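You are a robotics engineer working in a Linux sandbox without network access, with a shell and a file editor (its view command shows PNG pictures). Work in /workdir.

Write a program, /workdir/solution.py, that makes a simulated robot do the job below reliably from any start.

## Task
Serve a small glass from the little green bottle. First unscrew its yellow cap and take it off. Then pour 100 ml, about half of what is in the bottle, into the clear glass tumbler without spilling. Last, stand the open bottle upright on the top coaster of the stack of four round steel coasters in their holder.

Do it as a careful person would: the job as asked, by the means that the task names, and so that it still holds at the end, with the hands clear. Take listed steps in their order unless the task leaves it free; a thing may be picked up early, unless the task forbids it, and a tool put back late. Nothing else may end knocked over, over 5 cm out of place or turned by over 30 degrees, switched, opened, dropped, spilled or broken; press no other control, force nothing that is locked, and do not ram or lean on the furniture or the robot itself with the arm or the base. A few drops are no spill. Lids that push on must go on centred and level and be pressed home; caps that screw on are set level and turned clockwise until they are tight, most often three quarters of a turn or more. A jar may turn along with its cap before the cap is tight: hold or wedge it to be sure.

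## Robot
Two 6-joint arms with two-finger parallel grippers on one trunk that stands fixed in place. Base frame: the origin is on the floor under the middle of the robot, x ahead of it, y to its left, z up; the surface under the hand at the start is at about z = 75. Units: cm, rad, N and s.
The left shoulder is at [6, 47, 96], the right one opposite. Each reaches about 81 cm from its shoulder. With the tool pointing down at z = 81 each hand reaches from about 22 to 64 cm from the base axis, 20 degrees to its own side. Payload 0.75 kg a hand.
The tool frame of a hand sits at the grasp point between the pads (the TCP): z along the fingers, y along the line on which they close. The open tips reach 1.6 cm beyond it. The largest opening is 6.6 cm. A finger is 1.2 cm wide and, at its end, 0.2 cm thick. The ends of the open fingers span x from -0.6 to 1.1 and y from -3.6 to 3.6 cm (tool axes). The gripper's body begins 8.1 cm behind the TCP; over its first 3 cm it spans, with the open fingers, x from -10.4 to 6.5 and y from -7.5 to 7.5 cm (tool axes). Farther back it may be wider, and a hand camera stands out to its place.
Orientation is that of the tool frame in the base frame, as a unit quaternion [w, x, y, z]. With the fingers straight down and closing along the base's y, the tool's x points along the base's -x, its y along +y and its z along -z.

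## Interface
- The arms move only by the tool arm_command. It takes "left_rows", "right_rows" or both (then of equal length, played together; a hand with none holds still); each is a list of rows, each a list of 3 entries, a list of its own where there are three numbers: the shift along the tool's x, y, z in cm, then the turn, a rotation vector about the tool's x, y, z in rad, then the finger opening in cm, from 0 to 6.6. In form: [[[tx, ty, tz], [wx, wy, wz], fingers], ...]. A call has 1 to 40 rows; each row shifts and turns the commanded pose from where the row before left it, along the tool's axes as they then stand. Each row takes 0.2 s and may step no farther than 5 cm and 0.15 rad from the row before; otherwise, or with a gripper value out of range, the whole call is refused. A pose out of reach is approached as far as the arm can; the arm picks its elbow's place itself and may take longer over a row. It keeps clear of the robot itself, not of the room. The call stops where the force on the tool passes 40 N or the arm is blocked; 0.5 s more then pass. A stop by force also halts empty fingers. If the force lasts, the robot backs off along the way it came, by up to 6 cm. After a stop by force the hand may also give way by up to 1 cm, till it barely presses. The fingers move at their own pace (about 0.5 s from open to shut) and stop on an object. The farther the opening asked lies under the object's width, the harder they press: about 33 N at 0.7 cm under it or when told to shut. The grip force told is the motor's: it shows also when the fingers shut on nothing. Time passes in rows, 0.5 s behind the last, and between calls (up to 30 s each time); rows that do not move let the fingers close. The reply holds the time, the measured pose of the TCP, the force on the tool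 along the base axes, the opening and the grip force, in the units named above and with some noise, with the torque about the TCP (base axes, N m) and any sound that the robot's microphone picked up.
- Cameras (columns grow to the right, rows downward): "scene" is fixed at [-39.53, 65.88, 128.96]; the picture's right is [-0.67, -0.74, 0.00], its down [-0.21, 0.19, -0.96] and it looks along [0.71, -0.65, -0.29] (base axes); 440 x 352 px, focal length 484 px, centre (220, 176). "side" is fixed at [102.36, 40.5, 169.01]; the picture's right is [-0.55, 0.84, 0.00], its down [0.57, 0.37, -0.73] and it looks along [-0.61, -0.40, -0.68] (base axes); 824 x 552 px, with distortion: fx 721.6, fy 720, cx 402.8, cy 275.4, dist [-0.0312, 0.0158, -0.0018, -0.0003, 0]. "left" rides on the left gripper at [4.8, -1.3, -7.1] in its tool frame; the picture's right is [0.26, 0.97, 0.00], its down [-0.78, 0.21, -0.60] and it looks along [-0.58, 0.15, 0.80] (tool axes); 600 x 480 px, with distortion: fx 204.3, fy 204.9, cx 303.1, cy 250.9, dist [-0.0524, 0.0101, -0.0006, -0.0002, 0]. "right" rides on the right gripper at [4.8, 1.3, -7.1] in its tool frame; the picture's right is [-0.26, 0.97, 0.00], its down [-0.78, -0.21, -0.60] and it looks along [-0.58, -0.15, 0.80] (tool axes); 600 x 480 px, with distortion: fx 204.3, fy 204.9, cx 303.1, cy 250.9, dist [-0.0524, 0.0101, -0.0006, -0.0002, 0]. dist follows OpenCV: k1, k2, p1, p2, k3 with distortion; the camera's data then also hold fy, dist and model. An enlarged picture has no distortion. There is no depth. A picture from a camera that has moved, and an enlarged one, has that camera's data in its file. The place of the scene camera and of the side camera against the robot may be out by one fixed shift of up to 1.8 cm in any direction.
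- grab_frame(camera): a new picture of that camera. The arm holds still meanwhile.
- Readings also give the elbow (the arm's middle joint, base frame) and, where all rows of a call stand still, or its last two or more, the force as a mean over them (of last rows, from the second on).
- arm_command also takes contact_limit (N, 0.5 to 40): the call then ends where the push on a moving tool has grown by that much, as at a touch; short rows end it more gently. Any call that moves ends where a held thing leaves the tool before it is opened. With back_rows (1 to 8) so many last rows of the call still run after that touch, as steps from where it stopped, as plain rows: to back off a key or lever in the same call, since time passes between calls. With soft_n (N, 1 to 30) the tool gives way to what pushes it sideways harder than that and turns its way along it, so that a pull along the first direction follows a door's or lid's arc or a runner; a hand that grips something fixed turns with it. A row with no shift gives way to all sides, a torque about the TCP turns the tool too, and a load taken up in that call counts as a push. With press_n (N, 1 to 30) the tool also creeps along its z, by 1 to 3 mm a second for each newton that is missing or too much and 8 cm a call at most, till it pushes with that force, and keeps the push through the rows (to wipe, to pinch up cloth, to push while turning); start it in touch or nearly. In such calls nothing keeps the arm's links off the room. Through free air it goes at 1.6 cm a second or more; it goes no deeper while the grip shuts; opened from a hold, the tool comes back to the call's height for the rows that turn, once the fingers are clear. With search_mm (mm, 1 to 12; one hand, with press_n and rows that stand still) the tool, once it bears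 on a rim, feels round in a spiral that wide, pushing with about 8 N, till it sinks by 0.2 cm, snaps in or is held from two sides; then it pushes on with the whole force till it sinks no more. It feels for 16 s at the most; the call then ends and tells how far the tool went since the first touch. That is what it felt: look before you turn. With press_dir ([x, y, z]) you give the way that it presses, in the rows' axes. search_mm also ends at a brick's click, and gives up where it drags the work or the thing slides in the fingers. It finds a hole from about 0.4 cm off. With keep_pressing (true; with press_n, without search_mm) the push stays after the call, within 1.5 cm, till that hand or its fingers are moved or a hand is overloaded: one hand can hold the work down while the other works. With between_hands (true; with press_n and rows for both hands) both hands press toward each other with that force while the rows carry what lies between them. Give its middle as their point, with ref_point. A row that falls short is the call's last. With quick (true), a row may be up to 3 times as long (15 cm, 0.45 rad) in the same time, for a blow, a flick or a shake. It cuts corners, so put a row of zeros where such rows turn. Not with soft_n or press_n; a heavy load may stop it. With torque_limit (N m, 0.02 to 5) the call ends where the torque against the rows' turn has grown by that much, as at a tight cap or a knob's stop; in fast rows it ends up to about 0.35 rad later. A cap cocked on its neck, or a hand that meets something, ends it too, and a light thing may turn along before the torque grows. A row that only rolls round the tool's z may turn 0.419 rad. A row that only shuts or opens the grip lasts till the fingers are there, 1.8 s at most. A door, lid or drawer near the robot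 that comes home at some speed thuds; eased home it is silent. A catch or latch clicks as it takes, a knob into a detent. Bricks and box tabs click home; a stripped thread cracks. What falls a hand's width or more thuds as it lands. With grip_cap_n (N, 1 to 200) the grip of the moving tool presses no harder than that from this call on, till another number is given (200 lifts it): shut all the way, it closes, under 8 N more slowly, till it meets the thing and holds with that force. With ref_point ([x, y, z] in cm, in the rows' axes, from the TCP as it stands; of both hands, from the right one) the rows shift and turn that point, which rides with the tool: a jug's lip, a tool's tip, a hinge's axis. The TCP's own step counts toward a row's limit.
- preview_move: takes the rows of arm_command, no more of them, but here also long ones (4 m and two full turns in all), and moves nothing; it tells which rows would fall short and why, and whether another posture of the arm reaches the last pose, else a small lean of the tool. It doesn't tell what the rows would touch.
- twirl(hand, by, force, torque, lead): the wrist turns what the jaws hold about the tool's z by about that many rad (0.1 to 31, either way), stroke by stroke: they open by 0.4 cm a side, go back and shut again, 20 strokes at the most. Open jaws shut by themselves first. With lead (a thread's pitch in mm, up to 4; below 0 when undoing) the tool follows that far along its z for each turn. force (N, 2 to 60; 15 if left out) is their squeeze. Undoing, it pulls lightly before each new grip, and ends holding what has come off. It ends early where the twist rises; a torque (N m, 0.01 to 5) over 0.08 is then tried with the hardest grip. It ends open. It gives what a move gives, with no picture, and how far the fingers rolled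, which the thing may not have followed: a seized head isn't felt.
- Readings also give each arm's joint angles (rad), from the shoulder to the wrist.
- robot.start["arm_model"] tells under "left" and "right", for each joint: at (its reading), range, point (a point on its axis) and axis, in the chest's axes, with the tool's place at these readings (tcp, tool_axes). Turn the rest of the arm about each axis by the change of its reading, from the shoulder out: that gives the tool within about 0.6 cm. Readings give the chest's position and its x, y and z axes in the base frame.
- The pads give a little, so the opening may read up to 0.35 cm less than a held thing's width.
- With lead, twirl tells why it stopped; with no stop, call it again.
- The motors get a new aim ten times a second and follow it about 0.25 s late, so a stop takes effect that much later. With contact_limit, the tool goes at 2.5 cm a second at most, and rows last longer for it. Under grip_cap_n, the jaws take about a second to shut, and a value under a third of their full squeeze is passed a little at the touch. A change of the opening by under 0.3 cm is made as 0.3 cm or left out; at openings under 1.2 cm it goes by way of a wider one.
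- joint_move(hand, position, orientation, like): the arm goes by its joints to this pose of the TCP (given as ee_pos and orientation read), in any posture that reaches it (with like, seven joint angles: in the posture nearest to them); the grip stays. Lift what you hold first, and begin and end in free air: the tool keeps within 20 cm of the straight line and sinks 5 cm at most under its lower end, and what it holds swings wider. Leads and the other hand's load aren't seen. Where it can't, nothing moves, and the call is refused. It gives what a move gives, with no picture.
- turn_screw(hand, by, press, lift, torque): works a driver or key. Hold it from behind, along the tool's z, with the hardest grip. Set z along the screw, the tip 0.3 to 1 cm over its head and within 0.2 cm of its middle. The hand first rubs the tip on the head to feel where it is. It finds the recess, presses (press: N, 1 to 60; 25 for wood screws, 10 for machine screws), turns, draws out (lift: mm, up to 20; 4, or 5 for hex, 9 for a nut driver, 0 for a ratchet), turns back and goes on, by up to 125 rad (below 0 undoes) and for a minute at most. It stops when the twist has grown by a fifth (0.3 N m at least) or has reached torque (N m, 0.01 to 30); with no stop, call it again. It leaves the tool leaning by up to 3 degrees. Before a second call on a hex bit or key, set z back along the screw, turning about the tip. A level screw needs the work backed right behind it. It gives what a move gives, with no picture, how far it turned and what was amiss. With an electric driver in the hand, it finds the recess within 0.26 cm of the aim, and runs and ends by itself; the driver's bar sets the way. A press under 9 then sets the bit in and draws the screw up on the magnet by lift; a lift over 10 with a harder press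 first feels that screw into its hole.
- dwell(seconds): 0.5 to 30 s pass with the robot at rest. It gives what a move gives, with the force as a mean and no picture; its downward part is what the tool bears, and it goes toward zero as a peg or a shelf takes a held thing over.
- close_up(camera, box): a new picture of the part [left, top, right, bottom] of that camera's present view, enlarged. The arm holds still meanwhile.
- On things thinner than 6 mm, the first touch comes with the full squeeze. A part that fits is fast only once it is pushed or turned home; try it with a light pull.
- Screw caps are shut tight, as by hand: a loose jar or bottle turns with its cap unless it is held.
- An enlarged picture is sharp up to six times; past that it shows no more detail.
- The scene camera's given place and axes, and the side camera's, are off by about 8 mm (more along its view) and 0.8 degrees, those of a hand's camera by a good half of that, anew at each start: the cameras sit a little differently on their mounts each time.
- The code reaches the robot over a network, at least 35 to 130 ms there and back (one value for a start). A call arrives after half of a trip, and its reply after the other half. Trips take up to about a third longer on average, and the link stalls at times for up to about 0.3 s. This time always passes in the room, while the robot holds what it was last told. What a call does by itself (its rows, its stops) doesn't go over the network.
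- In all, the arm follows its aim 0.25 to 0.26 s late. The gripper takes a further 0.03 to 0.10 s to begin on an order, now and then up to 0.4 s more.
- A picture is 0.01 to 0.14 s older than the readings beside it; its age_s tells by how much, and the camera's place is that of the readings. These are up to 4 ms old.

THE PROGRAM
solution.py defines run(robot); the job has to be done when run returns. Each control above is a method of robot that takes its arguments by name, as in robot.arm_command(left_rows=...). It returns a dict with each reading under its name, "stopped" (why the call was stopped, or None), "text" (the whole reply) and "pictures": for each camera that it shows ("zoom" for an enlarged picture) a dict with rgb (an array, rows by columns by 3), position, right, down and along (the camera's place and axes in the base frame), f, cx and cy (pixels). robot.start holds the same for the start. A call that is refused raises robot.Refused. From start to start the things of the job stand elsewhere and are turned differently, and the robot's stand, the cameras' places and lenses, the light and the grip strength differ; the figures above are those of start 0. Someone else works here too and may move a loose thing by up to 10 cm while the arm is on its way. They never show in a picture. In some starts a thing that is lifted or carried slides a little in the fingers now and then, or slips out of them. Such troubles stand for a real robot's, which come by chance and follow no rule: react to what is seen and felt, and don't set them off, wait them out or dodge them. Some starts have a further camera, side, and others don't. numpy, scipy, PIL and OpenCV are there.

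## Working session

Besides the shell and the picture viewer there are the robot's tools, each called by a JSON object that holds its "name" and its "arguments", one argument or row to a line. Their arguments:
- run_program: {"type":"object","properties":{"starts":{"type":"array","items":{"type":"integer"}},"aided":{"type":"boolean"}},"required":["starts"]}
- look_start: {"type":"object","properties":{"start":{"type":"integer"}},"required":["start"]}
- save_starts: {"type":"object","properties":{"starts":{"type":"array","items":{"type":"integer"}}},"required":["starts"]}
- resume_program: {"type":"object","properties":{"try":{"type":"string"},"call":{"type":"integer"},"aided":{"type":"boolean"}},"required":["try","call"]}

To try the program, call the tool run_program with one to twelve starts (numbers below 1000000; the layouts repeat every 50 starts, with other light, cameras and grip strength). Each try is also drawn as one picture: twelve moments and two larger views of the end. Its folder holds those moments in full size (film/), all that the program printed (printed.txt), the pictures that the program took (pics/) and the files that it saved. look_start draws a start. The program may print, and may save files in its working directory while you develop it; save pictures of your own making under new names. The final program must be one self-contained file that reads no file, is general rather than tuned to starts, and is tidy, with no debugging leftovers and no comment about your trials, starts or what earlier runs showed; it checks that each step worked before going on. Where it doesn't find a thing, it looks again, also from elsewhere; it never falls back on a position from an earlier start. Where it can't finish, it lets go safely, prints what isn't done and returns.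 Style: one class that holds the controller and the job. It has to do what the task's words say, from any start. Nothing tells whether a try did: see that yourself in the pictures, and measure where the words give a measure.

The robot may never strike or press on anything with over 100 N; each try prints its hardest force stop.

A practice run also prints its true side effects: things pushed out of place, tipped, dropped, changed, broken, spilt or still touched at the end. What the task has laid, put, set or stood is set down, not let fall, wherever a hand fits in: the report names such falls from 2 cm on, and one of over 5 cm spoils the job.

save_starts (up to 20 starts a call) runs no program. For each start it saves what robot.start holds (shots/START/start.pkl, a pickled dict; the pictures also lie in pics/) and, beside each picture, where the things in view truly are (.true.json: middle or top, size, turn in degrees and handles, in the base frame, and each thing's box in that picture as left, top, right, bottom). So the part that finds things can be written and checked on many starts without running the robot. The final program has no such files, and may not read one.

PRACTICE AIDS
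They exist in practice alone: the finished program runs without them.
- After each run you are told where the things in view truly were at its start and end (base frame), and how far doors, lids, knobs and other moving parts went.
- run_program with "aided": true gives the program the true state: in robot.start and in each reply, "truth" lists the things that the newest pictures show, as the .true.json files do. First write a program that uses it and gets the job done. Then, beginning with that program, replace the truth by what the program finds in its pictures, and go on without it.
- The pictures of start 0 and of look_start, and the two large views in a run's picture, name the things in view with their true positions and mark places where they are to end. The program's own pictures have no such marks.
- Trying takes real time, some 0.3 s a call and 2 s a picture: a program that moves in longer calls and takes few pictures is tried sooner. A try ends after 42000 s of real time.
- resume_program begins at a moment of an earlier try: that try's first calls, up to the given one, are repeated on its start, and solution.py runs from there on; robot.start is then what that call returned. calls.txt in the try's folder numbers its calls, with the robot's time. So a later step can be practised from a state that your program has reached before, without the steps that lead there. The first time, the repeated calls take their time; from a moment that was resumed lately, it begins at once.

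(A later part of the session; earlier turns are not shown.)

```bash
cd /workdir && sed -n 760,1079p solution.py
```

```text
            heights = np.minimum(np.maximum.accumulate(heights), np.maximum.accumulate(heights[::-1])[::-1])[:-1]
            strain = max(LIFT_REACH, self.span(hand, points).max())
            options.append((heights.mean() - 2 * gaps.min() + 0.02 * abs(bow) + 2 * strain, points, heights))
        _, points, heights = min(options, key=lambda option: option[0])
        stretches = []
        for z, steps in groupby(range(len(heights)), key=heights.item):
            steps = list(steps)
            stretches.append([self.holding(at_height(points[k], z), yaws[k]) for k in steps + [steps[-1] + 1]])
        return stretches + [[self.holding(goal, yaw)]]

    # ---- Handling the bottle

    def take_bottle(self, hand):
        """Finds the standing bottle with a hand's own camera and grips it from the side."""
        self.holder, self.helper = hand, OTHER[hand]
        self.arms[hand].opening = OPEN
        place = self.places["bottle"]
        self.go(hand, self.radial(hand, place + 21 * UP - 12 * along(self.bearing(hand, place)), deg(45)), pace=3.5)
        self.expect(hand, "bottle")
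        self.sight(hand, "tumbler")
        merit, yaw = self.side_grip(hand, self.places["bottle"], 9)
        if merit < -2:
            raise RuntimeError("there is no room to grip the bottle")
        start, axes = gripping(self.places["bottle"], CARRYING, yaw, 9)
        above = start + 11 * UP
        self.arms[hand].side_on = True
        self.go(hand, self.radial(hand, above, deg(10)), (above, tool_frame(yaw, deg(10))), (start, axes))
        self.close_in(CARRYING, yaw, (5.5, 3.0, -0.3))

    def close_in(self, grip, yaw, stages):
        """Shuts the holder on the bottle, looking again before each stage of the way in."""
        hand = self.holder
        for back in stages:
            fit = self.expect(hand, "bottle")
            position, axes = gripping(fit.place, grip, yaw, back)
            if abs((position - self.position(hand)) @ axes[:, 1]) > back / 2 + 1.4:
                raise RuntimeError("the bottle is not in front of the fingers")
            self.settle(hand, position, turn_onto(UP, fit.axis) @ axes)
        self.fingers(hand, BOTTLE_GRIP, 4)
        if not 4.6 < self.width(hand) < 5.9:
            raise RuntimeError("the fingers have missed the bottle")
        position, axes = self.pose(hand)
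        self.held_axis, self.seen_axis = axes.T @ UP, axes.T @ fit.axis
        self.floor, self.grip_height, self.lifted = fit.place[2], position[2] - fit.place[2], False
        self.places["bottle"] = at_height(position, TABLE_Z)

    def regrip(self, grip):
        """Opens the holder round the standing bottle and takes it anew."""
        hand, (position, axes) = self.holder, self.pose(self.holder)
        yaw, self.held_axis = heading(axes[:, 2]), None
        self.fingers(hand, OPEN)
        self.go(hand, gripping(position - self.grip_height * UP, grip, yaw, 4), pace=1.5)
        self.close_in(grip, yaw, (2.5, -0.3))

    def pick_up(self, preferred):
        """Takes the bottle, if no hand has it, with a preferred hand if that can lift it and has room."""
        if self.held_axis is None:
            merits = {hand: self.side_grip(hand, self.places["bottle"], 9)[0] + 2 * (hand in preferred) + SIDE[hand] / 2
                      for hand in self.hands_for("bottle", LIFT_REACH)}
            self.take_bottle(max(merits, key=merits.get))

    def hold_with(self, hands):
        """Gets the bottle into one of these hands, passing it over by way of the table if need be."""
        self.pick_up(hands)
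        if self.holder not in hands:
            self.look_out(self.helper)
            self.stand_at(max(self.free_spots(LIFT_REACH - 2)[:50], key=lambda spot: min(
                self.side_grip(hand, spot, 9)[0] for hand in SIDE) - 0.15 * (abs(spot[1]) + distance(spot, WORK_MIDDLE))))
            self.let_go(self.holder)
            self.take_bottle(self.helper)

    def carry(self, place, lift, yaw):
        """Takes the upright bottle to a height over a place, looking at the grip after each stretch."""
        if not self.lifted and self.grip_height > CARRYING.height + 1:
            self.regrip(CARRYING)
        hand, (position, axes) = self.holder, self.pose(self.holder)
        excess = self.span(hand, position) - LIFT_REACH
        if self.lifted and excess > 0:
            inward = along(self.bearing(hand, position))
            self.go(hand, *(self.sparing(position - back * inward, heading(axes[:, 2]))
                            for back in np.linspace(0, excess, 4)[1:]), pace=1.5)
        self.lifted = True
        for stretch in self.route(at_height(place, self.floor + self.grip_height + lift), yaw):
            if abs(stretch[0][0][2] - self.position(hand)[2]) > 0.8:
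                self.settle(hand, *stretch[0], within=0.7, pace=2)
                self.study_grip()
            if len(stretch) > 1:
                self.go(hand, *stretch[1:], pace=1.7)
                self.study_grip()

    def stand_at(self, spot):
        """Stands the bottle on the table and keeps hold of it."""
        self.carry(spot, LIFTS.table, self.side_grip(self.holder, spot, 4)[1])
        self.set_down()

    def set_down(self):
        self.lower(self.holder, 4.5, 1.2)
        self.places["bottle"], self.lifted = at_height(self.position(self.holder), TABLE_Z), False

    def let_go(self, hand):
        """Opens a hand, draws it up clear of what it held and takes it back to its lookout."""
        if hand == self.holder:
            self.held_axis = None
        self.fingers(hand, OPEN)
        position, axes = self.pose(hand)
        if position[2] < TABLE_Z + 24:
            self.shift(hand, 11 * unit(UP - 0.7 * axes[:, 2]))
        self.look_out(hand)

    # ---- The cap

    def grip_cap(self):
        """Lines the helper up with the bottle's axis from above and shuts it on the cap."""
        hand = self.helper
        self.arms[hand].opening = 5.6
        position, axes = self.radial(hand, self.places["bottle"] + (CAP_HEIGHT + 7) * UP, deg(86), CAP_ROLL)
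        self.go(hand, (position, axes), pace=4)
        axis = np.zeros(3)
        for height in (3.2, 0.0):
            fit = self.expect(hand, "bottle")
            axis = unit(axis + 1.5 * fit.axis)
            axes = turn_onto(axes[:, 2], -axis) @ axes
            position = fit.foot + (CAP_HEIGHT - 1) * fit.axis + (1 + height) * axis
            self.settle(hand, position, axes)
        if not self.reachable(hand, position, axes):
            raise RuntimeError("the cap is out of reach")
        self.fingers(hand, CAP_GRIP, 4)
        if not self.has_cap():
            raise RuntimeError("the fingers have missed the cap")

    def has_cap(self):
        return 3.6 < self.width(self.helper) < 4.4

    def unscrew(self):
        """Turns the cap as far as the wrist goes; tells whether it then lifts off without the bottle."""
        hand = self.helper
        position, axes = self.pose(hand)
        self.go(hand, (position - 0.3 * axes[:, 2], axes @ rot(-2 * CAP_ROLL * UP)), pace=4)
        gap = self.position(hand)[2] - self.position(self.holder)[2]
        self.shift(hand, 3 * UP)
        if self.has_cap() and self.position(hand)[2] - self.position(self.holder)[2] > gap + 1.5:
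            return True
        self.shift(hand, -2 * UP)
        self.fingers(hand, 5.2)
        self.shift(hand, 6 * UP)
        return False

    def uncap(self):
        self.pick_up(self.hands_for("tumbler", POUR_REACH))
        if self.lifted or self.span(self.helper, self.places["bottle"]) > TOP_DOWN_REACH + 1:
            self.stand_at(max(self.free_spots(TOP_DOWN_REACH)[:8], key=lambda spot: self.side_grip(self.holder, spot, 4)[0]))
        self.regrip(STEADYING)
        for _ in range(4):
            self.grip_cap()
            if self.unscrew():
                self.shapes["bottle"] = UNCAPPED
                position, axes = self.pose(self.helper)
                inward = along(self.bearing(self.helper, position))
                return self.go(self.helper, (position + 2 * UP - inward, axes), (position + 4 * UP - 8 * inward, axes))
        raise RuntimeError("the cap does not come off")

    def take_aside(self, spot):
        """Carries the bottle to a free place from which it leaves the helper room at a spot."""
        def merit(place, lift, yaw):
            position, axes = gripping(place + lift * UP, CARRYING, yaw)
            room = min(distance(position + HAND @ axes.T, spot).min() - 9, self.clearance([(position, axes)]), 2.3)
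            return room - 0.1 * (distance(place, spot) + lift)

        goals = [(place, lift, self.bearing(self.holder, place))
                 for place in self.free_spots(np.inf) for lift in (LIFTS.table, LIFTS.coasters)]
        self.carry(*max(goals, key=lambda goal: merit(*goal)))
        self.places["bottle"] = at_height(self.position(self.holder), TABLE_Z)

    def put_cap_down(self):
        """Lays the cap on the table; a held bottle is first taken out of the way."""
        hand, holding = self.helper, self.held_axis is not None
        spot = self.free_spots(TOP_DOWN_REACH)[0] if holding else self.free_spots(TOP_DOWN_REACH + 4, self.places)[0]
        if holding:
            self.take_aside(spot)
        rolls = [self.radial(hand, spot + 2 * UP, np.pi / 2, roll) for roll in np.linspace(-2.4, 2.4, 13)]
        axes = max(rolls, key=lambda pose: self.clearance([pose], self.places))[1]
        self.go(hand, (spot + 22 * UP, axes), (spot + 12 * UP, axes), (spot + 3.5 * UP, axes), pace=3)
        self.lower(hand, 4, 0.6)
        self.places["cap"] = spot
        self.fingers(hand, 5.6)
        self.go(hand, (spot + 8 * UP, axes), (spot + 22 * UP, axes))

    # ---- Pouring and setting down

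    def gauge(self, glass):
        """Reads the tumbler's content; the mean of a few pictures evens out the waves."""
        pics = [self.close_up(self.helper, glass.foot + 4 * glass.axis, 7) for _ in range(3 if self.served > 5 else 1)]
        self.served = np.mean([juice_volume(pic, glass) for pic in pics])
        return self.served

    def roll_to(self, tilt):
        """Tips the bottle by the holder's last joint alone, which shakes the juice least."""
        aim = self.joints(self.holder)
        aim[-1] = inverse(self.arms[self.holder], *self.pouring(tilt))[-1]
        self.follow(self.holder, np.linspace(self.joints(self.holder), aim, 3)[1:])
        self.check_hold()

    def stream(self, glass, tilt):
        """Tips on in steps that shrink as the level nears the mark; gives the last tilt."""
        before = self.served
        while self.gauge(glass) < SERVING_ML:
            expected, before = self.served + (self.served - before) / 2, self.served
            tilt += deg(np.clip((SERVING_ML + 3 - expected) / 24, 0.2, 2.4))
            if tilt > MOST_TILT:
                raise RuntimeError("the level in the tumbler does not rise")
            self.roll_to(tilt)
            self.study_grip()
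        return tilt

    def pour(self):
        """Tips the bottle over the tumbler by the level that the helper sees."""
        self.hold_with(self.hands_for("tumbler", POUR_REACH))
        hand, glass = self.holder, self.watch("tumbler")
        start, axes = self.pouring(0)
        self.carry(start, LIFTS.coasters, heading(axes[:, 2]))
        try:
            for tilt, height in ((deg(15), 4.5), (deg(33), 4.5), (DRY_TILT, 3.7)):
                self.settle(hand, *self.pouring(tilt, height), within=0.5)
                self.study_grip()
                glass = self.refit("tumbler", glass)
                self.compare("tumbler", glass)
            self.settle(hand, *self.pouring(tilt), within=0.4)
            while self.served < SERVING_ML - SHORTFALL_ML:
                self.roll_to(tilt)
                tilt = self.stream(glass, tilt)
                self.roll_to(tilt - deg(10))
                self.call("dwell", seconds=1.5)
                self.gauge(glass)
        finally:
            if self.held_axis is not None:
                self.go(hand, self.pouring(deg(25)), self.pouring(0), pace=2)

    def stand_on_coasters(self):
        """Sets the bottle on the top coaster, lets go and draws the hand away."""
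        self.hold_with(self.hands_for("coasters", 0))
        hand, stack_height = self.holder, COASTERS.profile[-1][0]
        top = (stack_height + CARRYING.height) * UP
        yaw = self.bearing(hand, self.places["coasters"]) + SIDE[hand] * deg(15)
        self.carry(self.places["coasters"], LIFTS.coasters, yaw)
        stack = self.watch("coasters")
        for height in (2.0, 1.4, 0.8):
            axis = self.pose(hand)[1].T @ self.compare("coasters", stack)
            self.held_axis = unit(self.held_axis + 2 * axis)
            self.settle(hand, *self.holding(self.places["coasters"] + top + height * UP, yaw))
        self.lower(hand, 3, 1.2)
        axis = self.compare("coasters", stack)
        if np.linalg.norm(self.position(hand) - top - self.places["coasters"]) > 1 or angle(axis, UP) > deg(6):
            raise RuntimeError("the bottle does not stand square on the coaster")
        self.placed = True
        self.let_go(hand)
        foot = stack.foot + stack_height * stack.axis
        fits = find_shape([self.close_up(self.helper, foot + 7 * stack.axis, 12)], self.shapes["bottle"], foot, stack.axis)
        self.placed = any(np.linalg.norm(fit.foot - foot) < 2 for fit in fits)

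    # ---- The whole job

    def work(self):
        """Takes those steps that are still to do."""
        if self.placed:
            return
        self.survey()
        if self.shapes["bottle"] is CAPPED:
            self.uncap()
        if self.has_cap():
            if self.held_axis is None:
                self.take_bottle(self.holder)
            self.put_cap_down()
        if self.served < SERVING_ML - SHORTFALL_ML:
            self.pour()
        self.stand_on_coasters()

    def recover(self):
        """After a mishap: stands a held bottle on the table and clears the empty hands away."""
        if self.shapes["bottle"] is CAPPED or not self.has_cap():
            self.let_go(self.helper)
        if self.held_axis is None:
            self.let_go(self.holder)
        elif self.lifted and self.position(self.holder)[2] - self.grip_height < self.floor + 1:
            self.set_down()
        elif self.lifted:
            self.stand_at(max(self.free_spots(np.inf)[:60], key=lambda spot: (
                self.side_grip(self.holder, spot, 4)[0] - 0.15 * distance(spot, self.position(self.holder)))))

    def run(self):
        for hand in SIDE:
            self.picture(hand)
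        steps = [self.work]
        for attempt in range(ATTEMPTS + 1):
            try:
                for step in steps:
                    step()
                break
            except (RuntimeError, self.robot.Refused) as mishap:
                print("Mishap:", mishap)
            steps = [self.recover, self.work] if attempt < ATTEMPTS - 1 else [self.give_up]
        self.report()

    def give_up(self):
        try:
            if self.shapes["bottle"] is UNCAPPED and self.has_cap():
                self.put_cap_down()
        finally:
            self.recover()
            self.let_go(self.holder)

    def report(self):
        print(f"About {self.served:.0f} ml are in the tumbler.")
        for step, done in (("unscrewing the cap", self.shapes["bottle"] is UNCAPPED),
                           ("pouring 100 ml", self.served >= SERVING_ML - SHORTFALL_ML),
                           ("standing the bottle on the coasters", self.placed)):
            print("Done:" if done else "Not done:", step)


def run(robot):
    Job(robot).run()
```

```bash
cd /workdir && cp solution.py final_v1.py && ./mk.sh exp_wet.py && cat exp_wet.py && cat rep.py && cat src/90_dev.py | head -120
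```

```text
1160 solution.py
def run(robot):
    c = Dev(robot)
    try: c.run()
    except Exception: c.say(traceback.format_exc()); print('CRASH')
    finally: c.save()
import sys,glob,re
for d in sorted(glob.glob(f'runs/{int(sys.argv[1]):03d}_start*')):
    T=open(d+'/notes.txt').read().split('\n'); print('==',d[5:])
    g=[re.search(r'gauge (\S+) tilt (\S+)',l).groups() for l in T if ' gauge ' in l]
    print('  ',' '.join(f'{float(a):.0f}@{float(b):.1f}' for a,b in g if float(a)>0))
    hs=[float(re.search(r'grip h(\S+)',l)[1]) for l in T if ' grip h' in l]; print('   hmax',max(hs,default=0),'nofit',sum('NOFIT' in l for l in T),'minq',{k:min([float(re.search(r' q(\d\.\d+)',l)[1]) for l in T if k in l and re.search(r' q\d\.',l)],default=0) for k in('refit','cmp tum','cmp coa',' bottle q')})
    for l in T:
        if re.search('STOP|RECOVER|SOUND|UNSCREW False|CRASH| force ',l): print('  ',l[:170])

import pickle, time, traceback
np.set_printoptions(suppress=True, linewidth=250, precision=2)
class Dev(Job):
    """dev only"""
    def __init__(self, robot):
        self.log = []; self.truth = {}; self.wall = time.time(); self.tag = ''; self.out = open('notes.txt', 'w')
        self.note(robot.start)
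        super().__init__(robot)
    def note(self, r):
        for t in r.get('truth', []):
            if t['name'] != 'steel coaster': self.truth[t['name']] = t
    def true(self, name):
        t = self.truth.get({'bottle': 'smoothie bottle', 'coasters': 'coaster holder'}.get(name, name))
        return np.r_[t['centre'][:2], t['foot_top_z'][0]] if t else np.full(3, np.nan)
    def call(self, name, **k):
        r = super().call(name, **k); self.note(r)
        if r.get('stopped') or 'short' in r['text']: self.say('STOP', name, r['stopped'], [l for l in r['text'].split('\n') if not l.startswith(('left_','right_','chest','truth'))][:4], r.get('left_force'), r.get('right_force'))
        if 'sound' in r: self.say('SOUND', r['sound'])
        return r
    def picture(self, hand, box=None):
        pic = super().picture(hand, box)
        self.log.append(dict(pic=dict(pic, rgb=cv2.imencode('.png', pic['rgb'])[1]), hand=hand, box=box, tag=self.tag, t=self.reading['t'], truth=dict(self.truth),
                             pose={h: self.pose(h) for h in self.arms}, q={h: self.joints(h) for h in self.arms}, places=dict(self.places), held=self.held_axis))
        return pic
    def say(self, *a):
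        print(f"[{self.reading['t']:.1f} w{time.time()-self.wall:.0f} p{len(self.log)}]", *a, file=self.out, flush=True)
    def bottle(self):
        t = self.truth.get('smoothie bottle'); return f"B{t['centre']} tilt {t['tilt']}" if t else ''
    def save(self): pickle.dump(self.log, open('log.pkl', 'wb'))
    def survey(self):
        self.tag = 'survey'; super().survey()
        self.say('survey', *[f"{n} {(self.places[n]-self.true(n))[:2]}" for n in self.places if n != 'cap'])
    def standing(self, hand, name, pics, near=None):
        fits = super().standing(hand, name, pics, near); self.log[-1].setdefault('fits', []).extend((name, f) for f in fits[:1])
        self.say(' see', hand[0], name, *[f"q{f.quality:.2f} e{f.place-self.true(name)} a{np.degrees(angle(f.axis,UP)):.1f}" for f in fits[:1]], *[f'{f.quality:.2f}' for f in fits[1:]])
        return fits
    def sight(self, hand, name):
        self.tag = name; return super().sight(hand, name)
    def compare(self, name, thing):
        self.tag = 'cmp'; before = self.places[name], self.pose(self.holder)[1] @ self.held_axis; a = super().compare(name, thing)
        self.log[-1]['fits'] = [(name, thing), ('bottle', LAST[0])]
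        p, R = self.pose(self.holder); t = self.truth.get('smoothie bottle')
        self.say(' cmp', name, f'q{LAST[0].quality:.2f}', 'dplace', self.places[name] - before[0], f'daxis {np.degrees(angle(before[1], a)):.1f} tilt {np.degrees(angle(a, UP)):.1f}', 'mid', p - 0.2 * a - self.places[name],
                 'true', (t['centre'] - self.true(name), t['tilt']) if t else '')
        return a
    def study_grip(self):
        self.tag = 'grip'; a = self.seen_axis
        try: super().study_grip()
        finally: self.say(f' grip h{self.grip_height:.2f}', self.seen_axis, 'NOFIT' if a is self.seen_axis else '', self.width(self.holder))
    def gauge(self, glass):
        self.tag = 'gauge'; n = len(self.log); super().gauge(glass)
        for e in self.log[n:]: e['fits'] = [('tumbler', glass)]
        self.say(f' gauge {self.served:.1f} tilt {np.degrees(angle(self.pose(self.holder)[1] @ self.held_axis, UP)):.1f}', self.position(self.holder), self.bottle())
        return self.served
    def recover(self, *a, **k):
        self.say('RECOVER', MISHAP[0]); super().recover(*a, **k)
    def work(self):
        try: super().work()
        except Exception as e: MISHAP[0] = str(e); self.say(traceback.format_exc(limit=-3)); raise
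    def refit(self, name, fit):
        self.tag = 'refit'; f = super().refit(name, fit); self.log[-1]['fits'] = [(name, f)]; self.say(' refit', name, f'q{f.quality:.2f}', f.foot - fit.foot, f'{np.degrees(angle(f.axis, fit.axis)):.1f}'); return f
    def fingers(self, hand, opening, rows=3):
        before = self.position(hand); super().fingers(hand, opening, rows)
        self.say(' fingers', hand, opening, self.width(hand), 'at', self.position(hand), 'moved', self.position(hand) - before, self.bottle(), 'lid', self.truth.get('lid', {}).get('centre'))
    def lower(self, hand, depth, give):
        before = self.position(hand); super().lower(hand, depth, give); self.say(' lower', hand, before, self.position(hand), self.reading[hand + '_force'])
    def follow(self, hand, way):
        r = super().follow(hand, way); F = np.linalg.norm(self.reading[hand + '_force'])
        if F > 30: self.say(' force', hand, round(F), self.position(hand), self.joints(hand))
        return r
for _n in 'take_bottle regrip stand_at uncap grip_cap unscrew put_cap_down pour stand_on_coasters let_go watch carry'.split():
    def _wrap(n):
        def f(self, *a, **k):
            r = getattr(Job, n)(self, *a, **k); self.say(n.upper(), r if isinstance(r, bool) else '', self.holder[0].upper(), self.position(self.holder), self.joints(self.holder)[1:], 'helper', self.position(self.helper), self.bottle()); return r
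        return f
    setattr(Dev, _n, _wrap(_n))
MISHAP = ['']; LAST = [None]; _find = find_shape
def find_shape(*a, **k):
    r = _find(*a, **k); LAST[0] = r[0] if r else LAST[0]; return r
```

{"name": "run_program", "arguments": {
  "starts": [1,3,9,23,25,26,27,28,29],
  "aided": true
}}

```text
start 1: the program ran to its end; ended at 289 s after 261 calls; force stops 3, the hardest at 40 N; side effects: none; picture: runs/026_start1/film.png
truly, at the start (base frame, cm): smoothie bottle middle [38.5, 0.8, 82.4], turned 38.0 degrees; tumbler middle [59.4, -6.1, 79.6], turned 12.0 degrees; steel coaster middle [46.0, 19.0, 77.7], turned -90.0 degrees; lid middle [38.5, 0.8, 89.4], turned 38.0 degrees; steel coaster middle [46.0, 19.0, 77.0], turned -90.0 degrees; steel coaster middle [46.0, 19.0, 76.3], turned -90.0 degrees; steel coaster middle [46.0, 19.0, 75.6], turned -90.0 degrees; coaster holder middle [46.0, 19.0, 76.8], turned -90.0 degrees; paper tissue middle [27.3, 42.5, 87.3], its own corners [[26.3, 44.9, 81.0], [28.1, 39.9, 81.0], [28.4, 39.6, 93.5], [26.4, 45.6, 93.5]], 5% lying open; marble paperweight middle [58.3, 21.0, 78.6], turned -80.0 degrees; tissue box middle [27.2, 42.5, 81.4], turned -70.0 degrees
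truly, at the end (base frame, cm): smoothie bottle middle [46.2, 18.7, 85.5], turned 66.0 degrees; tumbler middle [59.4, -6.1, 79.6], turned 12.0 degrees; steel coaster middle [46.0, 19.0, 77.7], turned -90.0 degrees; lid middle [38.9, 6.9, 75.7], turned -38.0 degrees; steel coaster middle [46.0, 19.0, 77.0], turned -90.0 degrees; steel coaster middle [46.0, 19.0, 76.3], turned -90.0 degrees; steel coaster middle [46.0, 19.0, 75.6], turned -90.0 degrees; coaster holder middle [46.0, 19.0, 76.8], turned -90.0 degrees; paper tissue middle [27.3, 42.5, 87.3], its own corners [[26.3, 44.9, 81.0], [28.1, 39.9, 81.0], [28.4, 39.6, 93.5], [26.4, 45.6, 93.5]], 5% lying open; marble paperweight middle [58.3, 21.0, 78.6], turned -80.0 degrees; tissue box middle [27.2, 42.5, 81.4], turned -70.0 degrees; near keyboard accent key middle [70.7, 7.9, 77.1], slid to -0.0 (shut 0.0, open 0.4); near keyboard escape key middle [70.7, 10.4, 77.2], slid to -0.0 (shut 0.0, open 0.4); near keyboard tab key middle [71.2, 6.0, 77.0], slid to -0.0 (shut 0.0, open 0.4); near keyboard ctrl key middle [71.1, 0.3, 76.9], slid to -0.0 (shut 0.0, open 0.4); near keyboard caps key middle [71.5, 4.2, 77.0], slid to -0.0 (shut 0.0, open 0.4)
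truly, parts that move: near keyboard ctrl key slides from 0 (shut) to 4 (open) mm: -0 at the start, -0 to -0 on the way, -0 at the end; near keyboard caps key slides from 0 (shut) to 4 (open) mm: -0 at the start, -0 to -0 on the way, -0 at the end; near keyboard shift key slides from 0 (shut) to 4 (open) mm: -0 at the start, -0 to -0 on the way, -0 at the end; near keyboard tab key slides from 0 (shut) to 4 (open) mm: -0 at the start, -0 to -0 on the way, -0 at the end; near keyboard accent key slides from 0 (shut) to 4 (open) mm: -0 at the start, -0 to -0 on the way, -0 at the end; near keyboard escape key slides from 0 (shut) to 4 (open) mm: -0 at the start, -0 to -0 on the way, -0 at the end; near keyboard one key slides from 0 (shut) to 4 (open) mm: -0 at the start, -0 to -0 on the way, -0 at the end; near keyboard function one key slides from 0 (shut) to 4 (open) mm: -0 at the start, -0 to -0 on the way, -0 at the end
About 98 ml are in the tumbler.
Done: unscrewing the cap
Done: pouring 100 ml
Done: standing the bottle on the coasters

start 3: the program ran to its end; ended at 293 s after 269 calls; force stops 1, the hardest at 40 N; side effects: none; picture: runs/026_start3/film.png
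truly, at the start (base frame, cm): smoothie bottle middle [35.4, -1.4, 82.4], turned 115.0 degrees; tumbler middle [55.5, -4.8, 79.6], turned 176.0 degrees; steel coaster middle [46.0, 14.0, 77.7], turned -90.0 degrees; lid middle [35.4, -1.4, 89.4], turned 115.0 degrees; paper tissue middle [27.3, 37.5, 87.3], its own corners [[26.3, 39.9, 81.0], [28.1, 34.9, 81.0], [28.5, 34.6, 93.5], [26.4, 40.6, 93.5]], 5% lying open; steel coaster middle [46.0, 14.0, 77.0], turned -90.0 degrees; steel coaster middle [46.0, 14.0, 76.3], turned -90.0 degrees; steel coaster middle [46.0, 14.0, 75.6], turned -90.0 degrees; coaster holder middle [46.0, 14.0, 76.8], turned -90.0 degrees; tissue box middle [27.2, 37.5, 81.4], turned -70.0 degrees; marble paperweight middle [63.5, 12.2, 78.6], turned -80.0 degrees; potted ivy middle [37.0, 58.2, 84.1], turned -90.0 degrees
truly, at the end (base frame, cm): smoothie bottle middle [46.5, 14.1, 85.5], turned 135.0 degrees; tumbler middle [55.5, -4.8, 79.6], turned 176.0 degrees; steel coaster middle [46.0, 14.0, 77.7], turned -90.0 degrees; lid middle [37.5, 6.2, 75.7], turned -54.0 degrees; steel coaster middle [46.0, 14.0, 77.0], turned -90.0 degrees; steel coaster middle [46.0, 14.0, 76.3], turned -90.0 degrees; steel coaster middle [46.0, 14.0, 75.6], turned -90.0 degrees; coaster holder middle [46.0, 14.0, 76.8], turned -90.0 degrees; paper tissue middle [27.3, 37.5, 87.3], its own corners [[26.3, 39.9, 81.0], [28.1, 34.9, 81.0], [28.5, 34.6, 93.5], [26.4, 40.6, 93.5]], 5% lying open; tissue box middle [27.2, 37.5, 81.4], turned -70.0 degrees; marble paperweight middle [63.5, 12.2, 78.6], turned -80.0 degrees; near keyboard escape key middle [75.9, 1.6, 77.2], slid to -0.0 (shut 0.0, open 0.4); near keyboard accent key middle [75.9,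 -0.9, 77.1], slid to -0.0 (shut 0.0, open 0.4); potted ivy middle [37.0, 58.2, 84.1], turned -90.0 degrees; near keyboard tab key middle [76.4, -2.8, 77.0], slid to -0.0 (shut 0.0, open 0.4)
truly, parts that move: desk lamp arm turns from 0 (shut) to 60 (open) degrees: -0 at the start, -0 to -0 on the way, -0 at the end; wooden lamp tag turns from -8 (shut) to 68 (open) degrees: -0 at the start, -0 to -0 on the way, -0 at the end; near keyboard accent key slides from 0 (shut) to 4 (open) mm: -0 at the start, -0 to -0 on the way, -0 at the end; near keyboard ctrl key slides from 0 (shut) to 4 (open) mm: -0 at the start, -0 to -0 on the way, -0 at the end; near keyboard escape key slides from 0 (shut) to 4 (open) mm: -0 at the start, -0 to -0 on the way, -0 at the end; near keyboard tab key slides from 0 (shut) to 4 (open) mm: -0 at the start, -0 to -0 on the way, -0 at the end; near keyboard caps key slides from 0 (shut) to 4 (open) mm: -0 at the start, -0 to -0 on the way, -0 at the end; near keyboard function one key slides from 0 (shut) to 4 (open) mm: -0 at the start, -0 to -0 on the way, -0 at the end
Mishap: the bottle has slid in the fingers
About 99 ml are in the tumbler.
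Done: unscrewing the cap
Done: pouring 100 ml
Done: standing the bottle on the coasters

start 9: the program ran to its end; ended at 309 s after 275 calls; force stops 1, the hardest at 40 N; side effects: none; picture: runs/026_start9/film.png
truly, at the start (base frame, cm): smoothie bottle middle [45.8, -2.5, 82.4], turned -137.0 degrees; tumbler middle [57.3, -2.2, 79.6], turned 113.0 degrees; steel coaster middle [46.0, 14.0, 77.7], turned -90.0 degrees; paper tissue middle [27.3, 37.5, 87.3], its own corners [[26.3, 39.9, 81.0], [28.1, 34.9, 81.0], [28.4, 34.6, 93.5], [26.4, 40.6, 93.5]], 5% lying open; lid middle [45.8, -2.5, 89.4], turned -137.0 degrees; steel coaster middle [46.0, 14.0, 77.0], turned -90.0 degrees; steel coaster middle [46.0, 14.0, 76.3], turned -90.0 degrees; steel coaster middle [46.0, 14.0, 75.6], turned -90.0 degrees; coaster holder middle [46.0, 14.0, 76.8], turned -90.0 degrees; tissue box middle [27.2, 37.5, 81.4], turned -70.0 degrees; marble paperweight middle [57.1, 16.0, 78.6], turned -80.0 degrees; potted ivy middle [37.0, 58.2, 84.1], turned -90.0 degrees
truly, at the end (base frame, cm): smoothie bottle middle [46.2, 14.5, 85.5], turned -128.0 degrees; tumbler middle [57.3, -2.2, 79.6], turned 113.0 degrees; steel coaster middle [45.7, 14.3, 77.7], turned -93.0 degrees; lid middle [37.3, 7.4, 75.7], turned 141.0 degrees; steel coaster middle [45.8, 14.3, 77.0], turned -93.0 degrees; steel coaster middle [45.8, 14.3, 76.3], turned -93.0 degrees; paper tissue middle [27.3, 37.5, 87.3], its own corners [[26.3, 39.9, 81.0], [28.1, 34.9, 81.0], [28.4, 34.6, 93.5], [26.4, 40.6, 93.5]], 5% lying open; steel coaster middle [45.8, 14.5, 75.6], turned -95.0 degrees; coaster holder middle [45.7, 14.4, 76.8], turned -95.0 degrees; marble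 paperweight middle [57.1, 16.0, 78.6], turned -80.0 degrees; tissue box middle [27.2, 37.5, 81.4], turned -70.0 degrees; near keyboard accent key middle [69.5, 2.9, 77.1], slid to -0.0 (shut 0.0, open 0.4); near keyboard escape key middle [69.5, 5.4, 77.2], slid to -0.0 (shut 0.0, open 0.4); near keyboard tab key middle [70.0, 1.0, 77.0], slid to -0.0 (shut 0.0, open 0.4); near keyboard caps key middle [70.3, -0.8, 77.0], slid to -0.0 (shut 0.0, open 0.4); near keyboard ctrl key middle [69.9, -4.7, 76.9], slid to -0.0 (shut 0.0, open 0.4)
truly, parts that move: near keyboard ctrl key slides from 0 (shut) to 4 (open) mm: -0 at the start, -0 to -0 on the way, -0 at the end; near keyboard shift key slides from 0 (shut) to 4 (open) mm: -0 at the start, -0 to -0 on the way, -0 at the end; near keyboard caps key slides from 0 (shut) to 4 (open) mm: -0 at the start, -0 to -0 on the way, -0 at the end; near keyboard tab key slides from 0 (shut) to 4 (open) mm: -0 at the start, -0 to -0 on the way, -0 at the end; near keyboard accent key slides from 0 (shut) to 4 (open) mm: -0 at the start, -0 to -0 on the way, -0 at the end; near keyboard fn key slides from 0 (shut) to 4 (open) mm: -0 at the start, -0 to -0 on the way, -0 at the end; near keyboard escape key slides from 0 (shut) to 4 (open) mm: -0 at the start, -0 to -0 on the way, -0 at the end; near keyboard one key slides from 0 (shut) to 4 (open) mm: -0 at the start, -0 to -0 on the way, -0 at the end
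Mishap: the bottle has slipped out of the fingers
About 97 ml are in the tumbler.
Done: unscrewing the cap
Done: pouring 100 ml
Done: standing the bottle on the coasters

start 23: the program ran to its end; ended at 296 s after 272 calls; force stops 0; side effects: none; picture: runs/026_start23/film.png
truly, at the start (base frame, cm): smoothie bottle middle [33.4, -1.0, 82.4], turned -100.0 degrees; tumbler middle [50.4, -11.5, 79.6], turned -76.0 degrees; steel coaster middle [46.0, 14.0, 77.7], turned -90.0 degrees; lid middle [33.4, -1.0, 89.4], turned -100.0 degrees; paper tissue middle [27.3, 37.5, 87.3], its own corners [[26.3, 39.9, 81.0], [28.1, 34.9, 81.0], [28.4, 34.6, 93.5], [26.4, 40.6, 93.5]], 5% lying open; steel coaster middle [46.0, 14.0, 77.0], turned -90.0 degrees; steel coaster middle [46.0, 14.0, 76.3], turned -90.0 degrees; steel coaster middle [46.0, 14.0, 75.6], turned -90.0 degrees; coaster holder middle [46.0, 14.0, 76.8], turned -90.0 degrees; tissue box middle [27.2, 37.5, 81.4], turned -70.0 degrees; marble paperweight middle [58.8, 16.0, 78.6], turned -80.0 degrees; potted ivy middle [37.0, 58.2, 84.1], turned -90.0 degrees
truly, at the end (base frame, cm): smoothie bottle middle [46.2, 13.6, 85.5], turned -82.0 degrees; tumbler middle [50.4, -11.5, 79.6], turned -76.0 degrees; steel coaster middle [46.0, 13.9, 77.7], turned -90.0 degrees; lid middle [37.0, 5.5, 75.7], turned 79.0 degrees; steel coaster middle [46.0, 13.9, 77.0], turned -90.0 degrees; steel coaster middle [46.0, 14.0, 76.3], turned -90.0 degrees; steel coaster middle [46.0, 14.0, 75.6], turned -90.0 degrees; coaster holder middle [46.0, 14.0, 76.8], turned -90.0 degrees; paper tissue middle [27.3, 37.5, 87.3], its own corners [[26.3, 39.9, 81.0], [28.1, 34.9, 81.0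], [28.4, 34.6, 93.5], [26.4, 40.6, 93.5]], 5% lying open; marble paperweight middle [58.8, 16.0, 78.6], turned -80.0 degrees; tissue box middle [27.2, 37.5, 81.4], turned -70.0 degrees; near keyboard accent key middle [71.2, 2.9, 77.1], slid to -0.0 (shut 0.0, open 0.4); near keyboard escape key middle [71.2, 5.4, 77.2], slid to -0.0 (shut 0.0, open 0.4); near keyboard tab key middle [71.7, 1.0, 77.0], slid to -0.0 (shut 0.0, open 0.4); near keyboard caps key middle [72.0, -0.8, 77.0], slid to -0.0 (shut 0.0, open 0.4); near keyboard shift key middle [72.5, -2.7, 76.9], slid to -0.0 (shut 0.0, open 0.4)
truly, parts that move: desk lamp arm turns from 0 (shut) to 60 (open) degrees: -0 at the start, -0 to -0 on the way, -0 at the end; wooden lamp tag turns from -8 (shut) to 68 (open) degrees: -0 at the start, -0 to -0 on the way, -0 at the end; near keyboard ctrl key slides from 0 (shut) to 4 (open) mm: -0 at the start, -0 to -0 on the way, -0 at the end; near keyboard caps key slides from 0 (shut) to 4 (open) mm: -0 at the start, -0 to -0 on the way, -0 at the end; near keyboard accent key slides from 0 (shut) to 4 (open) mm: -0 at the start, -0 to -0 on the way, -0 at the end; near keyboard escape key slides from 0 (shut) to 4 (open) mm: -0 at the start, -0 to -0 on the way, -0 at the end; near keyboard tab key slides from 0 (shut) to 4 (open) mm: -0 at the start, -0 to -0 on the way, -0 at the end; near keyboard one key slides from 0 (shut) to 4 (open) mm: -0 at the start, -0 to -0 on the way, -0 at the end
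About 97 ml are in the tumbler.
Done: unscrewing the cap
Done: pouring 100 ml
Done: standing the bottle on the coasters

start 25: the program ran to its end; ended at 271 s after 254 calls; force stops 0; side effects: none; picture: runs/026_start25/film.png
truly, at the start (base frame, cm): smoothie bottle middle [42.2, -6.5, 82.4], turned -54.0 degrees; tumbler middle [57.4, -10.9, 79.6], turned 151.0 degrees; steel coaster middle [46.0, 14.0, 77.7], turned -90.0 degrees; lid middle [42.2, -6.5, 89.4], turned -54.0 degrees; steel coaster middle [46.0, 14.0, 77.0], turned -90.0 degrees; steel coaster middle [46.0, 14.0, 76.3], turned -90.0 degrees; steel coaster middle [46.0, 14.0, 75.6], turned -90.0 degrees; coaster holder middle [46.0, 14.0, 76.8], turned -90.0 degrees; paper tissue middle [27.3, 37.5, 87.3], its own corners [[26.3, 39.9, 81.0], [28.1, 34.9, 81.0], [28.4, 34.6, 93.5], [26.4, 40.6, 93.5]], 5% lying open; tissue box middle [27.2, 37.5, 81.4], turned -70.0 degrees
truly, at the end (base frame, cm): smoothie bottle middle [46.1, 13.8, 85.5], turned -16.0 degrees; tumbler middle [57.4, -10.9, 79.6], turned 151.0 degrees; steel coaster middle [46.1, 13.9, 77.7], turned -90.0 degrees; lid middle [38.5, 5.7, 75.7], turned -128.0 degrees; steel coaster middle [46.0, 13.9, 77.0], turned -90.0 degrees; steel coaster middle [46.0, 13.9, 76.3], turned -90.0 degrees; steel coaster middle [46.0, 14.0, 75.6], turned -90.0 degrees; paper tissue middle [27.3, 37.5, 87.3], its own corners [[26.3, 39.9, 81.0], [28.1, 34.9, 81.0], [28.4, 34.6, 93.5], [26.4, 40.6, 93.5]], 5% lying open; coaster holder middle [46.0, 14.0, 76.8], turned -90.0 degrees; tissue box middle [27.2, 37.5, 81.4], turned -70.0 degrees; marble paperweight middle [68.8, 16.0, 78.6], turned -80.0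 degrees; potted ivy middle [37.0, 58.2, 84.1], turned -90.0 degrees
truly, parts that move: near keyboard ctrl key slides from 0 (shut) to 4 (open) mm: -0 at the start, -0 to -0 on the way, -0 at the end; near keyboard caps key slides from 0 (shut) to 4 (open) mm: -0 at the start, -0 to -0 on the way, -0 at the end; near keyboard shift key slides from 0 (shut) to 4 (open) mm: -0 at the start, -0 to -0 on the way, -0 at the end; near keyboard tab key slides from 0 (shut) to 4 (open) mm: -0 at the start, -0 to -0 on the way, -0 at the end; near keyboard accent key slides from 0 (shut) to 4 (open) mm: -0 at the start, -0 to -0 on the way, -0 at the end; near keyboard escape key slides from 0 (shut) to 4 (open) mm: -0 at the start, -0 to -0 on the way, -0 at the end; steel waste bin lid turns from 0 (shut) to 95 (open) degrees: -0 at the start, -0 to -0 on the way, -0 at the end; near keyboard function one key slides from 0 (shut) to 4 (open) mm: -0 at the start, -0 to -0 on the way, -0 at the end
About 100 ml are in the tumbler.
Done: unscrewing the cap
Done: pouring 100 ml
Done: standing the bottle on the coasters

start 26: the program ran to its end; ended at 266 s after 238 calls; force stops 0; side effects: none; picture: runs/026_start26/film.png
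truly, at the start (base frame, cm): smoothie bottle middle [40.8, 5.6, 82.4], turned 104.0 degrees; tumbler middle [54.6, -3.3, 79.6], turned 28.0 degrees; steel coaster middle [46.0, 19.0, 77.7], turned -90.0 degrees; lid middle [40.8, 5.6, 89.4], turned 104.0 degrees; steel coaster middle [46.0, 19.0, 77.0], turned -90.0 degrees; paper tissue middle [27.3, 42.5, 87.3], its own corners [[26.3, 44.9, 81.0], [28.1, 39.9, 81.0], [28.4, 39.6, 93.5], [26.4, 45.6, 93.5]], 5% lying open; steel coaster middle [46.0, 19.0, 76.3], turned -90.0 degrees; steel coaster middle [46.0, 19.0, 75.6], turned -90.0 degrees; coaster holder middle [46.0, 19.0, 76.8], turned -90.0 degrees; tissue box middle [27.2, 42.5, 81.4], turned -70.0 degrees; marble paperweight middle [63.5, 16.1, 78.6], turned -80.0 degrees; potted ivy middle [37.0, 63.2, 84.1], turned -90.0 degrees
truly, at the end (base frame, cm): smoothie bottle middle [46.2, 18.9, 85.5], turned 113.0 degrees; tumbler middle [54.6, -3.3, 79.6], turned 28.0 degrees; steel coaster middle [46.1, 19.0, 77.7], turned -90.0 degrees; lid middle [36.5, -5.6, 75.7], turned -145.0 degrees; steel coaster middle [46.1, 19.0, 77.0], turned -90.0 degrees; steel coaster middle [46.1, 19.0, 76.3], turned -90.0 degrees; steel coaster middle [46.0, 19.0, 75.6], turned -90.0 degrees; coaster holder middle [46.0, 19.0, 76.8], turned -90.0 degrees; paper tissue middle [27.3, 42.5, 87.3], its own corners [[26.3, 44.9, 81.0], [28.1, 39.9, 81.0], [28.4, 39.6, 93.5], [26.4, 45.6, 93.5]], 5% lying open; marble paperweight middle [63.5, 16.1, 78.6], turned -80.0 degrees; tissue box middle [27.2, 42.5, 81.4], turned -70.0 degrees; near keyboard escape key middle [75.9, 5.5, 77.2], slid to -0.0 (shut 0.0, open 0.4); near keyboard accent key middle [75.9, 3.0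, 77.1], slid to -0.0 (shut 0.0, open 0.4); near keyboard tab key middle [76.4, 1.1, 77.0], slid to -0.0 (shut 0.0, open 0.4); near keyboard caps key middle [76.7, -0.7, 77.0], slid to -0.0 (shut 0.0, open 0.4); near keyboard ctrl key middle [76.3, -4.6, 76.9], slid to -0.0 (shut 0.0, open 0.4)
truly, parts that move: desk lamp arm turns from 0 (shut) to 60 (open) degrees: -0 at the start, -0 to -0 on the way, -0 at the end; wooden lamp tag turns from -8 (shut) to 68 (open) degrees: -0 at the start, -0 to -0 on the way, -0 at the end; near keyboard escape key slides from 0 (shut) to 4 (open) mm: -0 at the start, -0 to -0 on the way, -0 at the end; near keyboard accent key slides from 0 (shut) to 4 (open) mm: -0 at the start, -0 to -0 on the way, -0 at the end; near keyboard tab key slides from 0 (shut) to 4 (open) mm: -0 at the start, -0 to -0 on the way, -0 at the end; near keyboard caps key slides from 0 (shut) to 4 (open) mm: -0 at the start, -0 to -0 on the way, -0 at the end; near keyboard one key slides from 0 (shut) to 4 (open) mm: -0 at the start, -0 to -0 on the way, -0 at the end; near keyboard ctrl key slides from 0 (shut) to 4 (open) mm: -0 at the start, -0 to -0 on the way, -0 at the end
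About 104 ml are in the tumbler.
Done: unscrewing the cap
Done: pouring 100 ml
Done: standing the bottle on the coasters

start 27: the program ran to its end; ended at 271 s after 243 calls; force stops 0; side effects: none; picture: runs/026_start27/film.png
truly, at the start (base frame, cm): smoothie bottle middle [39.6, -8.4, 82.4], turned -116.0 degrees; tumbler middle [51.1, 3.4, 79.6], turned 81.0 degrees; steel coaster middle [46.0, 14.0, 77.7], turned -90.0 degrees; lid middle [39.6, -8.4, 89.4], turned -116.0 degrees; paper tissue middle [27.3, 37.5, 87.3], its own corners [[26.3, 39.9, 81.0], [28.1, 34.9, 81.0], [28.4, 34.6, 93.5], [26.4, 40.6, 93.5]], 5% lying open; steel coaster middle [46.0, 14.0, 77.0], turned -90.0 degrees; steel coaster middle [46.0, 14.0, 76.3], turned -90.0 degrees; steel coaster middle [46.0, 14.0, 75.6], turned -90.0 degrees; coaster holder middle [46.0, 14.0, 76.8], turned -90.0 degrees; tissue box middle [27.2, 37.5, 81.4], turned -70.0 degrees; marble paperweight middle [63.5, 20.8, 78.6], turned -80.0 degrees; potted ivy middle [37.0, 58.2, 84.1], turned -90.0 degrees
truly, at the end (base frame, cm): smoothie bottle middle [46.5, 14.7, 85.5], turned -87.0 degrees; tumbler middle [51.1, 3.4, 79.6], turned 81.0 degrees; steel coaster middle [45.9, 14.1, 77.7], turned -90.0 degrees; lid middle [37.8, -5.8, 75.7], turned -63.0 degrees; paper tissue middle [27.3, 37.5, 87.3], its own corners [[26.3, 39.9, 81.0], [28.1, 34.9, 81.0], [28.4, 34.6, 93.5], [26.4, 40.6, 93.5]], 5% lying open; steel coaster middle [45.9, 14.0, 77.0], turned -90.0 degrees; steel coaster middle [46.0, 14.0, 76.3], turned -90.0 degrees; steel coaster middle [46.0, 14.0, 75.6], turned -90.0 degrees; coaster holder middle [46.0, 14.0, 76.8], turned -90.0 degrees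; tissue box middle [27.2, 37.5, 81.4], turned -70.0 degrees; marble paperweight middle [63.5, 20.8, 78.6], turned -80.0 degrees; potted ivy middle [37.0, 58.2, 84.1], turned -90.0 degrees
truly, parts that move: near keyboard ctrl key slides from 0 (shut) to 4 (open) mm: -0 at the start, -0 to -0 on the way, -0 at the end; near keyboard accent key slides from 0 (shut) to 4 (open) mm: -0 at the start, -0 to -0 on the way, -0 at the end; near keyboard caps key slides from 0 (shut) to 4 (open) mm: -0 at the start, -0 to -0 on the way, -0 at the end; near keyboard tab key slides from 0 (shut) to 4 (open) mm: -0 at the start, -0 to -0 on the way, -0 at the end; near keyboard shift key slides from 0 (shut) to 4 (open) mm: -0 at the start, -0 to -0 on the way, -0 at the end; near keyboard escape key slides from 0 (shut) to 4 (open) mm: -0 at the start, -0 to -0 on the way, -0 at the end; near keyboard fn key slides from 0 (shut) to 4 (open) mm: -0 at the start, -0 to -0 on the way, -0 at the end; steel waste bin lid turns from 0 (shut) to 95 (open) degrees: -0 at the start, -0 to -0 on the way, -0 at the end
Mishap: the bottle has slid in the fingers
Mishap: the bottle has slid in the fingers
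About 97 ml are in the tumbler.
Done: unscrewing the cap
Done: pouring 100 ml
Done: standing the bottle on the coasters

start 28: the program ran to its end; ended at 272 s after 231 calls; force stops 1, the hardest at 40 N; side effects: none; picture: runs/026_start28/film.png
truly, at the start (base frame, cm): smoothie bottle middle [42.2, -9.2, 82.4], turned -125.0 degrees; tumbler middle [56.6, -4.8, 79.6], turned 54.0 degrees; steel coaster middle [46.0, 14.0, 77.7], turned -90.0 degrees; lid middle [42.2, -9.2, 89.4], turned -125.0 degrees; steel coaster middle [46.0, 14.0, 77.0], turned -90.0 degrees; paper tissue middle [27.3, 37.5, 87.3], its own corners [[26.3, 39.9, 81.0], [28.1, 34.9, 81.0], [28.4, 34.6, 93.5], [26.4, 40.6, 93.5]], 5% lying open; steel coaster middle [46.0, 14.0, 76.3], turned -90.0 degrees; steel coaster middle [46.0, 14.0, 75.6], turned -90.0 degrees; coaster holder middle [46.0, 14.0, 76.8], turned -90.0 degrees; tissue box middle [27.2, 37.5, 81.4], turned -70.0 degrees; marble paperweight middle [63.5, 10.3, 78.6], turned -80.0 degrees
truly, at the end (base frame, cm): smoothie bottle middle [46.2, 13.7, 85.5], turned -69.0 degrees; tumbler middle [56.6, -4.8, 79.6], turned 54.0 degrees; steel coaster middle [46.1, 13.9, 77.7], turned -90.0 degrees; lid middle [37.9, 6.1, 75.7], turned 77.0 degrees; paper tissue middle [27.3, 37.5, 87.3], its own corners [[26.3, 39.9, 81.0], [28.1, 34.9, 81.0], [28.4, 34.6, 93.5], [26.4, 40.6, 93.5]], 5% lying open; steel coaster middle [46.1, 13.9, 77.0], turned -90.0 degrees; steel coaster middle [46.1, 13.9, 76.3], turned -90.0 degrees; steel coaster middle [46.0, 14.0, 75.6], turned -90.0 degrees; coaster holder middle [46.0, 14.0, 76.8], turned -90.0 degrees; tissue box middle [27.2, 37.5, 81.4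], turned -70.0 degrees; marble paperweight middle [63.5, 10.3, 78.6], turned -80.0 degrees; potted ivy middle [37.0, 58.2, 84.1], turned -90.0 degrees
truly, parts that move: desk lamp arm turns from 0 (shut) to 60 (open) degrees: -0 at the start, -0 to -0 on the way, -0 at the end; wooden lamp tag turns from -8 (shut) to 68 (open) degrees: -0 at the start, -0 to -0 on the way, -0 at the end; near keyboard ctrl key slides from 0 (shut) to 4 (open) mm: -0 at the start, -0 to -0 on the way, -0 at the end; near keyboard caps key slides from 0 (shut) to 4 (open) mm: -0 at the start, -0 to -0 on the way, -0 at the end; near keyboard accent key slides from 0 (shut) to 4 (open) mm: -0 at the start, -0 to -0 on the way, -0 at the end; near keyboard tab key slides from 0 (shut) to 4 (open) mm: -0 at the start, -0 to -0 on the way, -0 at the end; near keyboard shift key slides from 0 (shut) to 4 (open) mm: -0 at the start, -0 to -0 on the way, -0 at the end; near keyboard escape key slides from 0 (shut) to 4 (open) mm: -0 at the start, -0 to -0 on the way, -0 at the end
About 98 ml are in the tumbler.
Done: unscrewing the cap
Done: pouring 100 ml
Done: standing the bottle on the coasters

start 29: the program ran to its end; ended at 322 s after 272 calls; force stops 0; side effects: none; picture: runs/026_start29/film.png
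truly, at the start (base frame, cm): smoothie bottle middle [37.5, -3.1, 82.4], turned -110.0 degrees; tumbler middle [51.7, -1.0, 79.6], turned -119.0 degrees; steel coaster middle [46.0, 19.0, 77.7], turned -90.0 degrees; lid middle [37.5, -3.1, 89.4], turned -110.0 degrees; steel coaster middle [46.0, 19.0, 77.0], turned -90.0 degrees; steel coaster middle [46.0, 19.0, 76.3], turned -90.0 degrees; steel coaster middle [46.0, 19.0, 75.6], turned -90.0 degrees; coaster holder middle [46.0, 19.0, 76.8], turned -90.0 degrees; paper tissue middle [27.3, 42.5, 87.3], its own corners [[26.3, 44.9, 81.0], [28.1, 39.9, 81.0], [28.5, 39.6, 93.5], [26.4, 45.6, 93.5]], 5% lying open; tissue box middle [27.2, 42.5, 81.4], turned -70.0 degrees; marble paperweight middle [63.5, 15.7, 78.6], turned -80.0 degrees
truly, at the end (base frame, cm): smoothie bottle middle [45.9, 18.8, 85.5], turned -68.0 degrees; tumbler middle [51.7, -1.0, 79.6], turned -119.0 degrees; steel coaster middle [46.1, 18.9, 77.7], turned -90.0 degrees; paper tissue middle [27.3, 42.5, 87.3], its own corners [[26.3, 44.9, 81.0], [28.1, 39.9, 81.0], [28.5, 39.6, 93.5], [26.4, 45.6, 93.5]], 5% lying open; steel coaster middle [46.0, 18.9, 77.0], turned -90.0 degrees; lid middle [36.1, -4.9, 75.7], turned -37.0 degrees; steel coaster middle [46.0, 19.0, 76.3], turned -90.0 degrees; tissue box middle [27.2, 42.5, 81.4], turned -70.0 degrees; steel coaster middle [46.0, 19.0, 75.6], turned -90.0 degrees; coaster holder middle [46.0, 19.0, 76.8], turned -90.0 degrees
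truly, parts that move: near keyboard escape key slides from 0 (shut) to 4 (open) mm: -0 at the start, -0 to -0 on the way, -0 at the end; near keyboard accent key slides from 0 (shut) to 4 (open) mm: -0 at the start, -0 to -0 on the way, -0 at the end; near keyboard tab key slides from 0 (shut) to 4 (open) mm: -0 at the start, -0 to -0 on the way, -0 at the end; near keyboard caps key slides from 0 (shut) to 4 (open) mm: -0 at the start, -0 to -0 on the way, -0 at the end; near keyboard ctrl key slides from 0 (shut) to 4 (open) mm: -0 at the start, -0 to -0 on the way, -0 at the end; near keyboard shift key slides from 0 (shut) to 4 (open) mm: -0 at the start, -0 to -0 on the way, -0 at the end; near keyboard one key slides from 0 (shut) to 4 (open) mm: -0 at the start, -0 to -0 on the way, -0 at the end; near keyboard fn key slides from 0 (shut) to 4 (open) mm: -0 at the start, -0 to -0 on the way, -0 at the end
Mishap: the bottle has slid in the fingers
Mishap: row 1 steps farther than a row can; nothing moved
About 99 ml are in the tumbler.
Done: unscrewing the cap
Done: pouring 100 ml
Done: standing the bottle on the coasters
```

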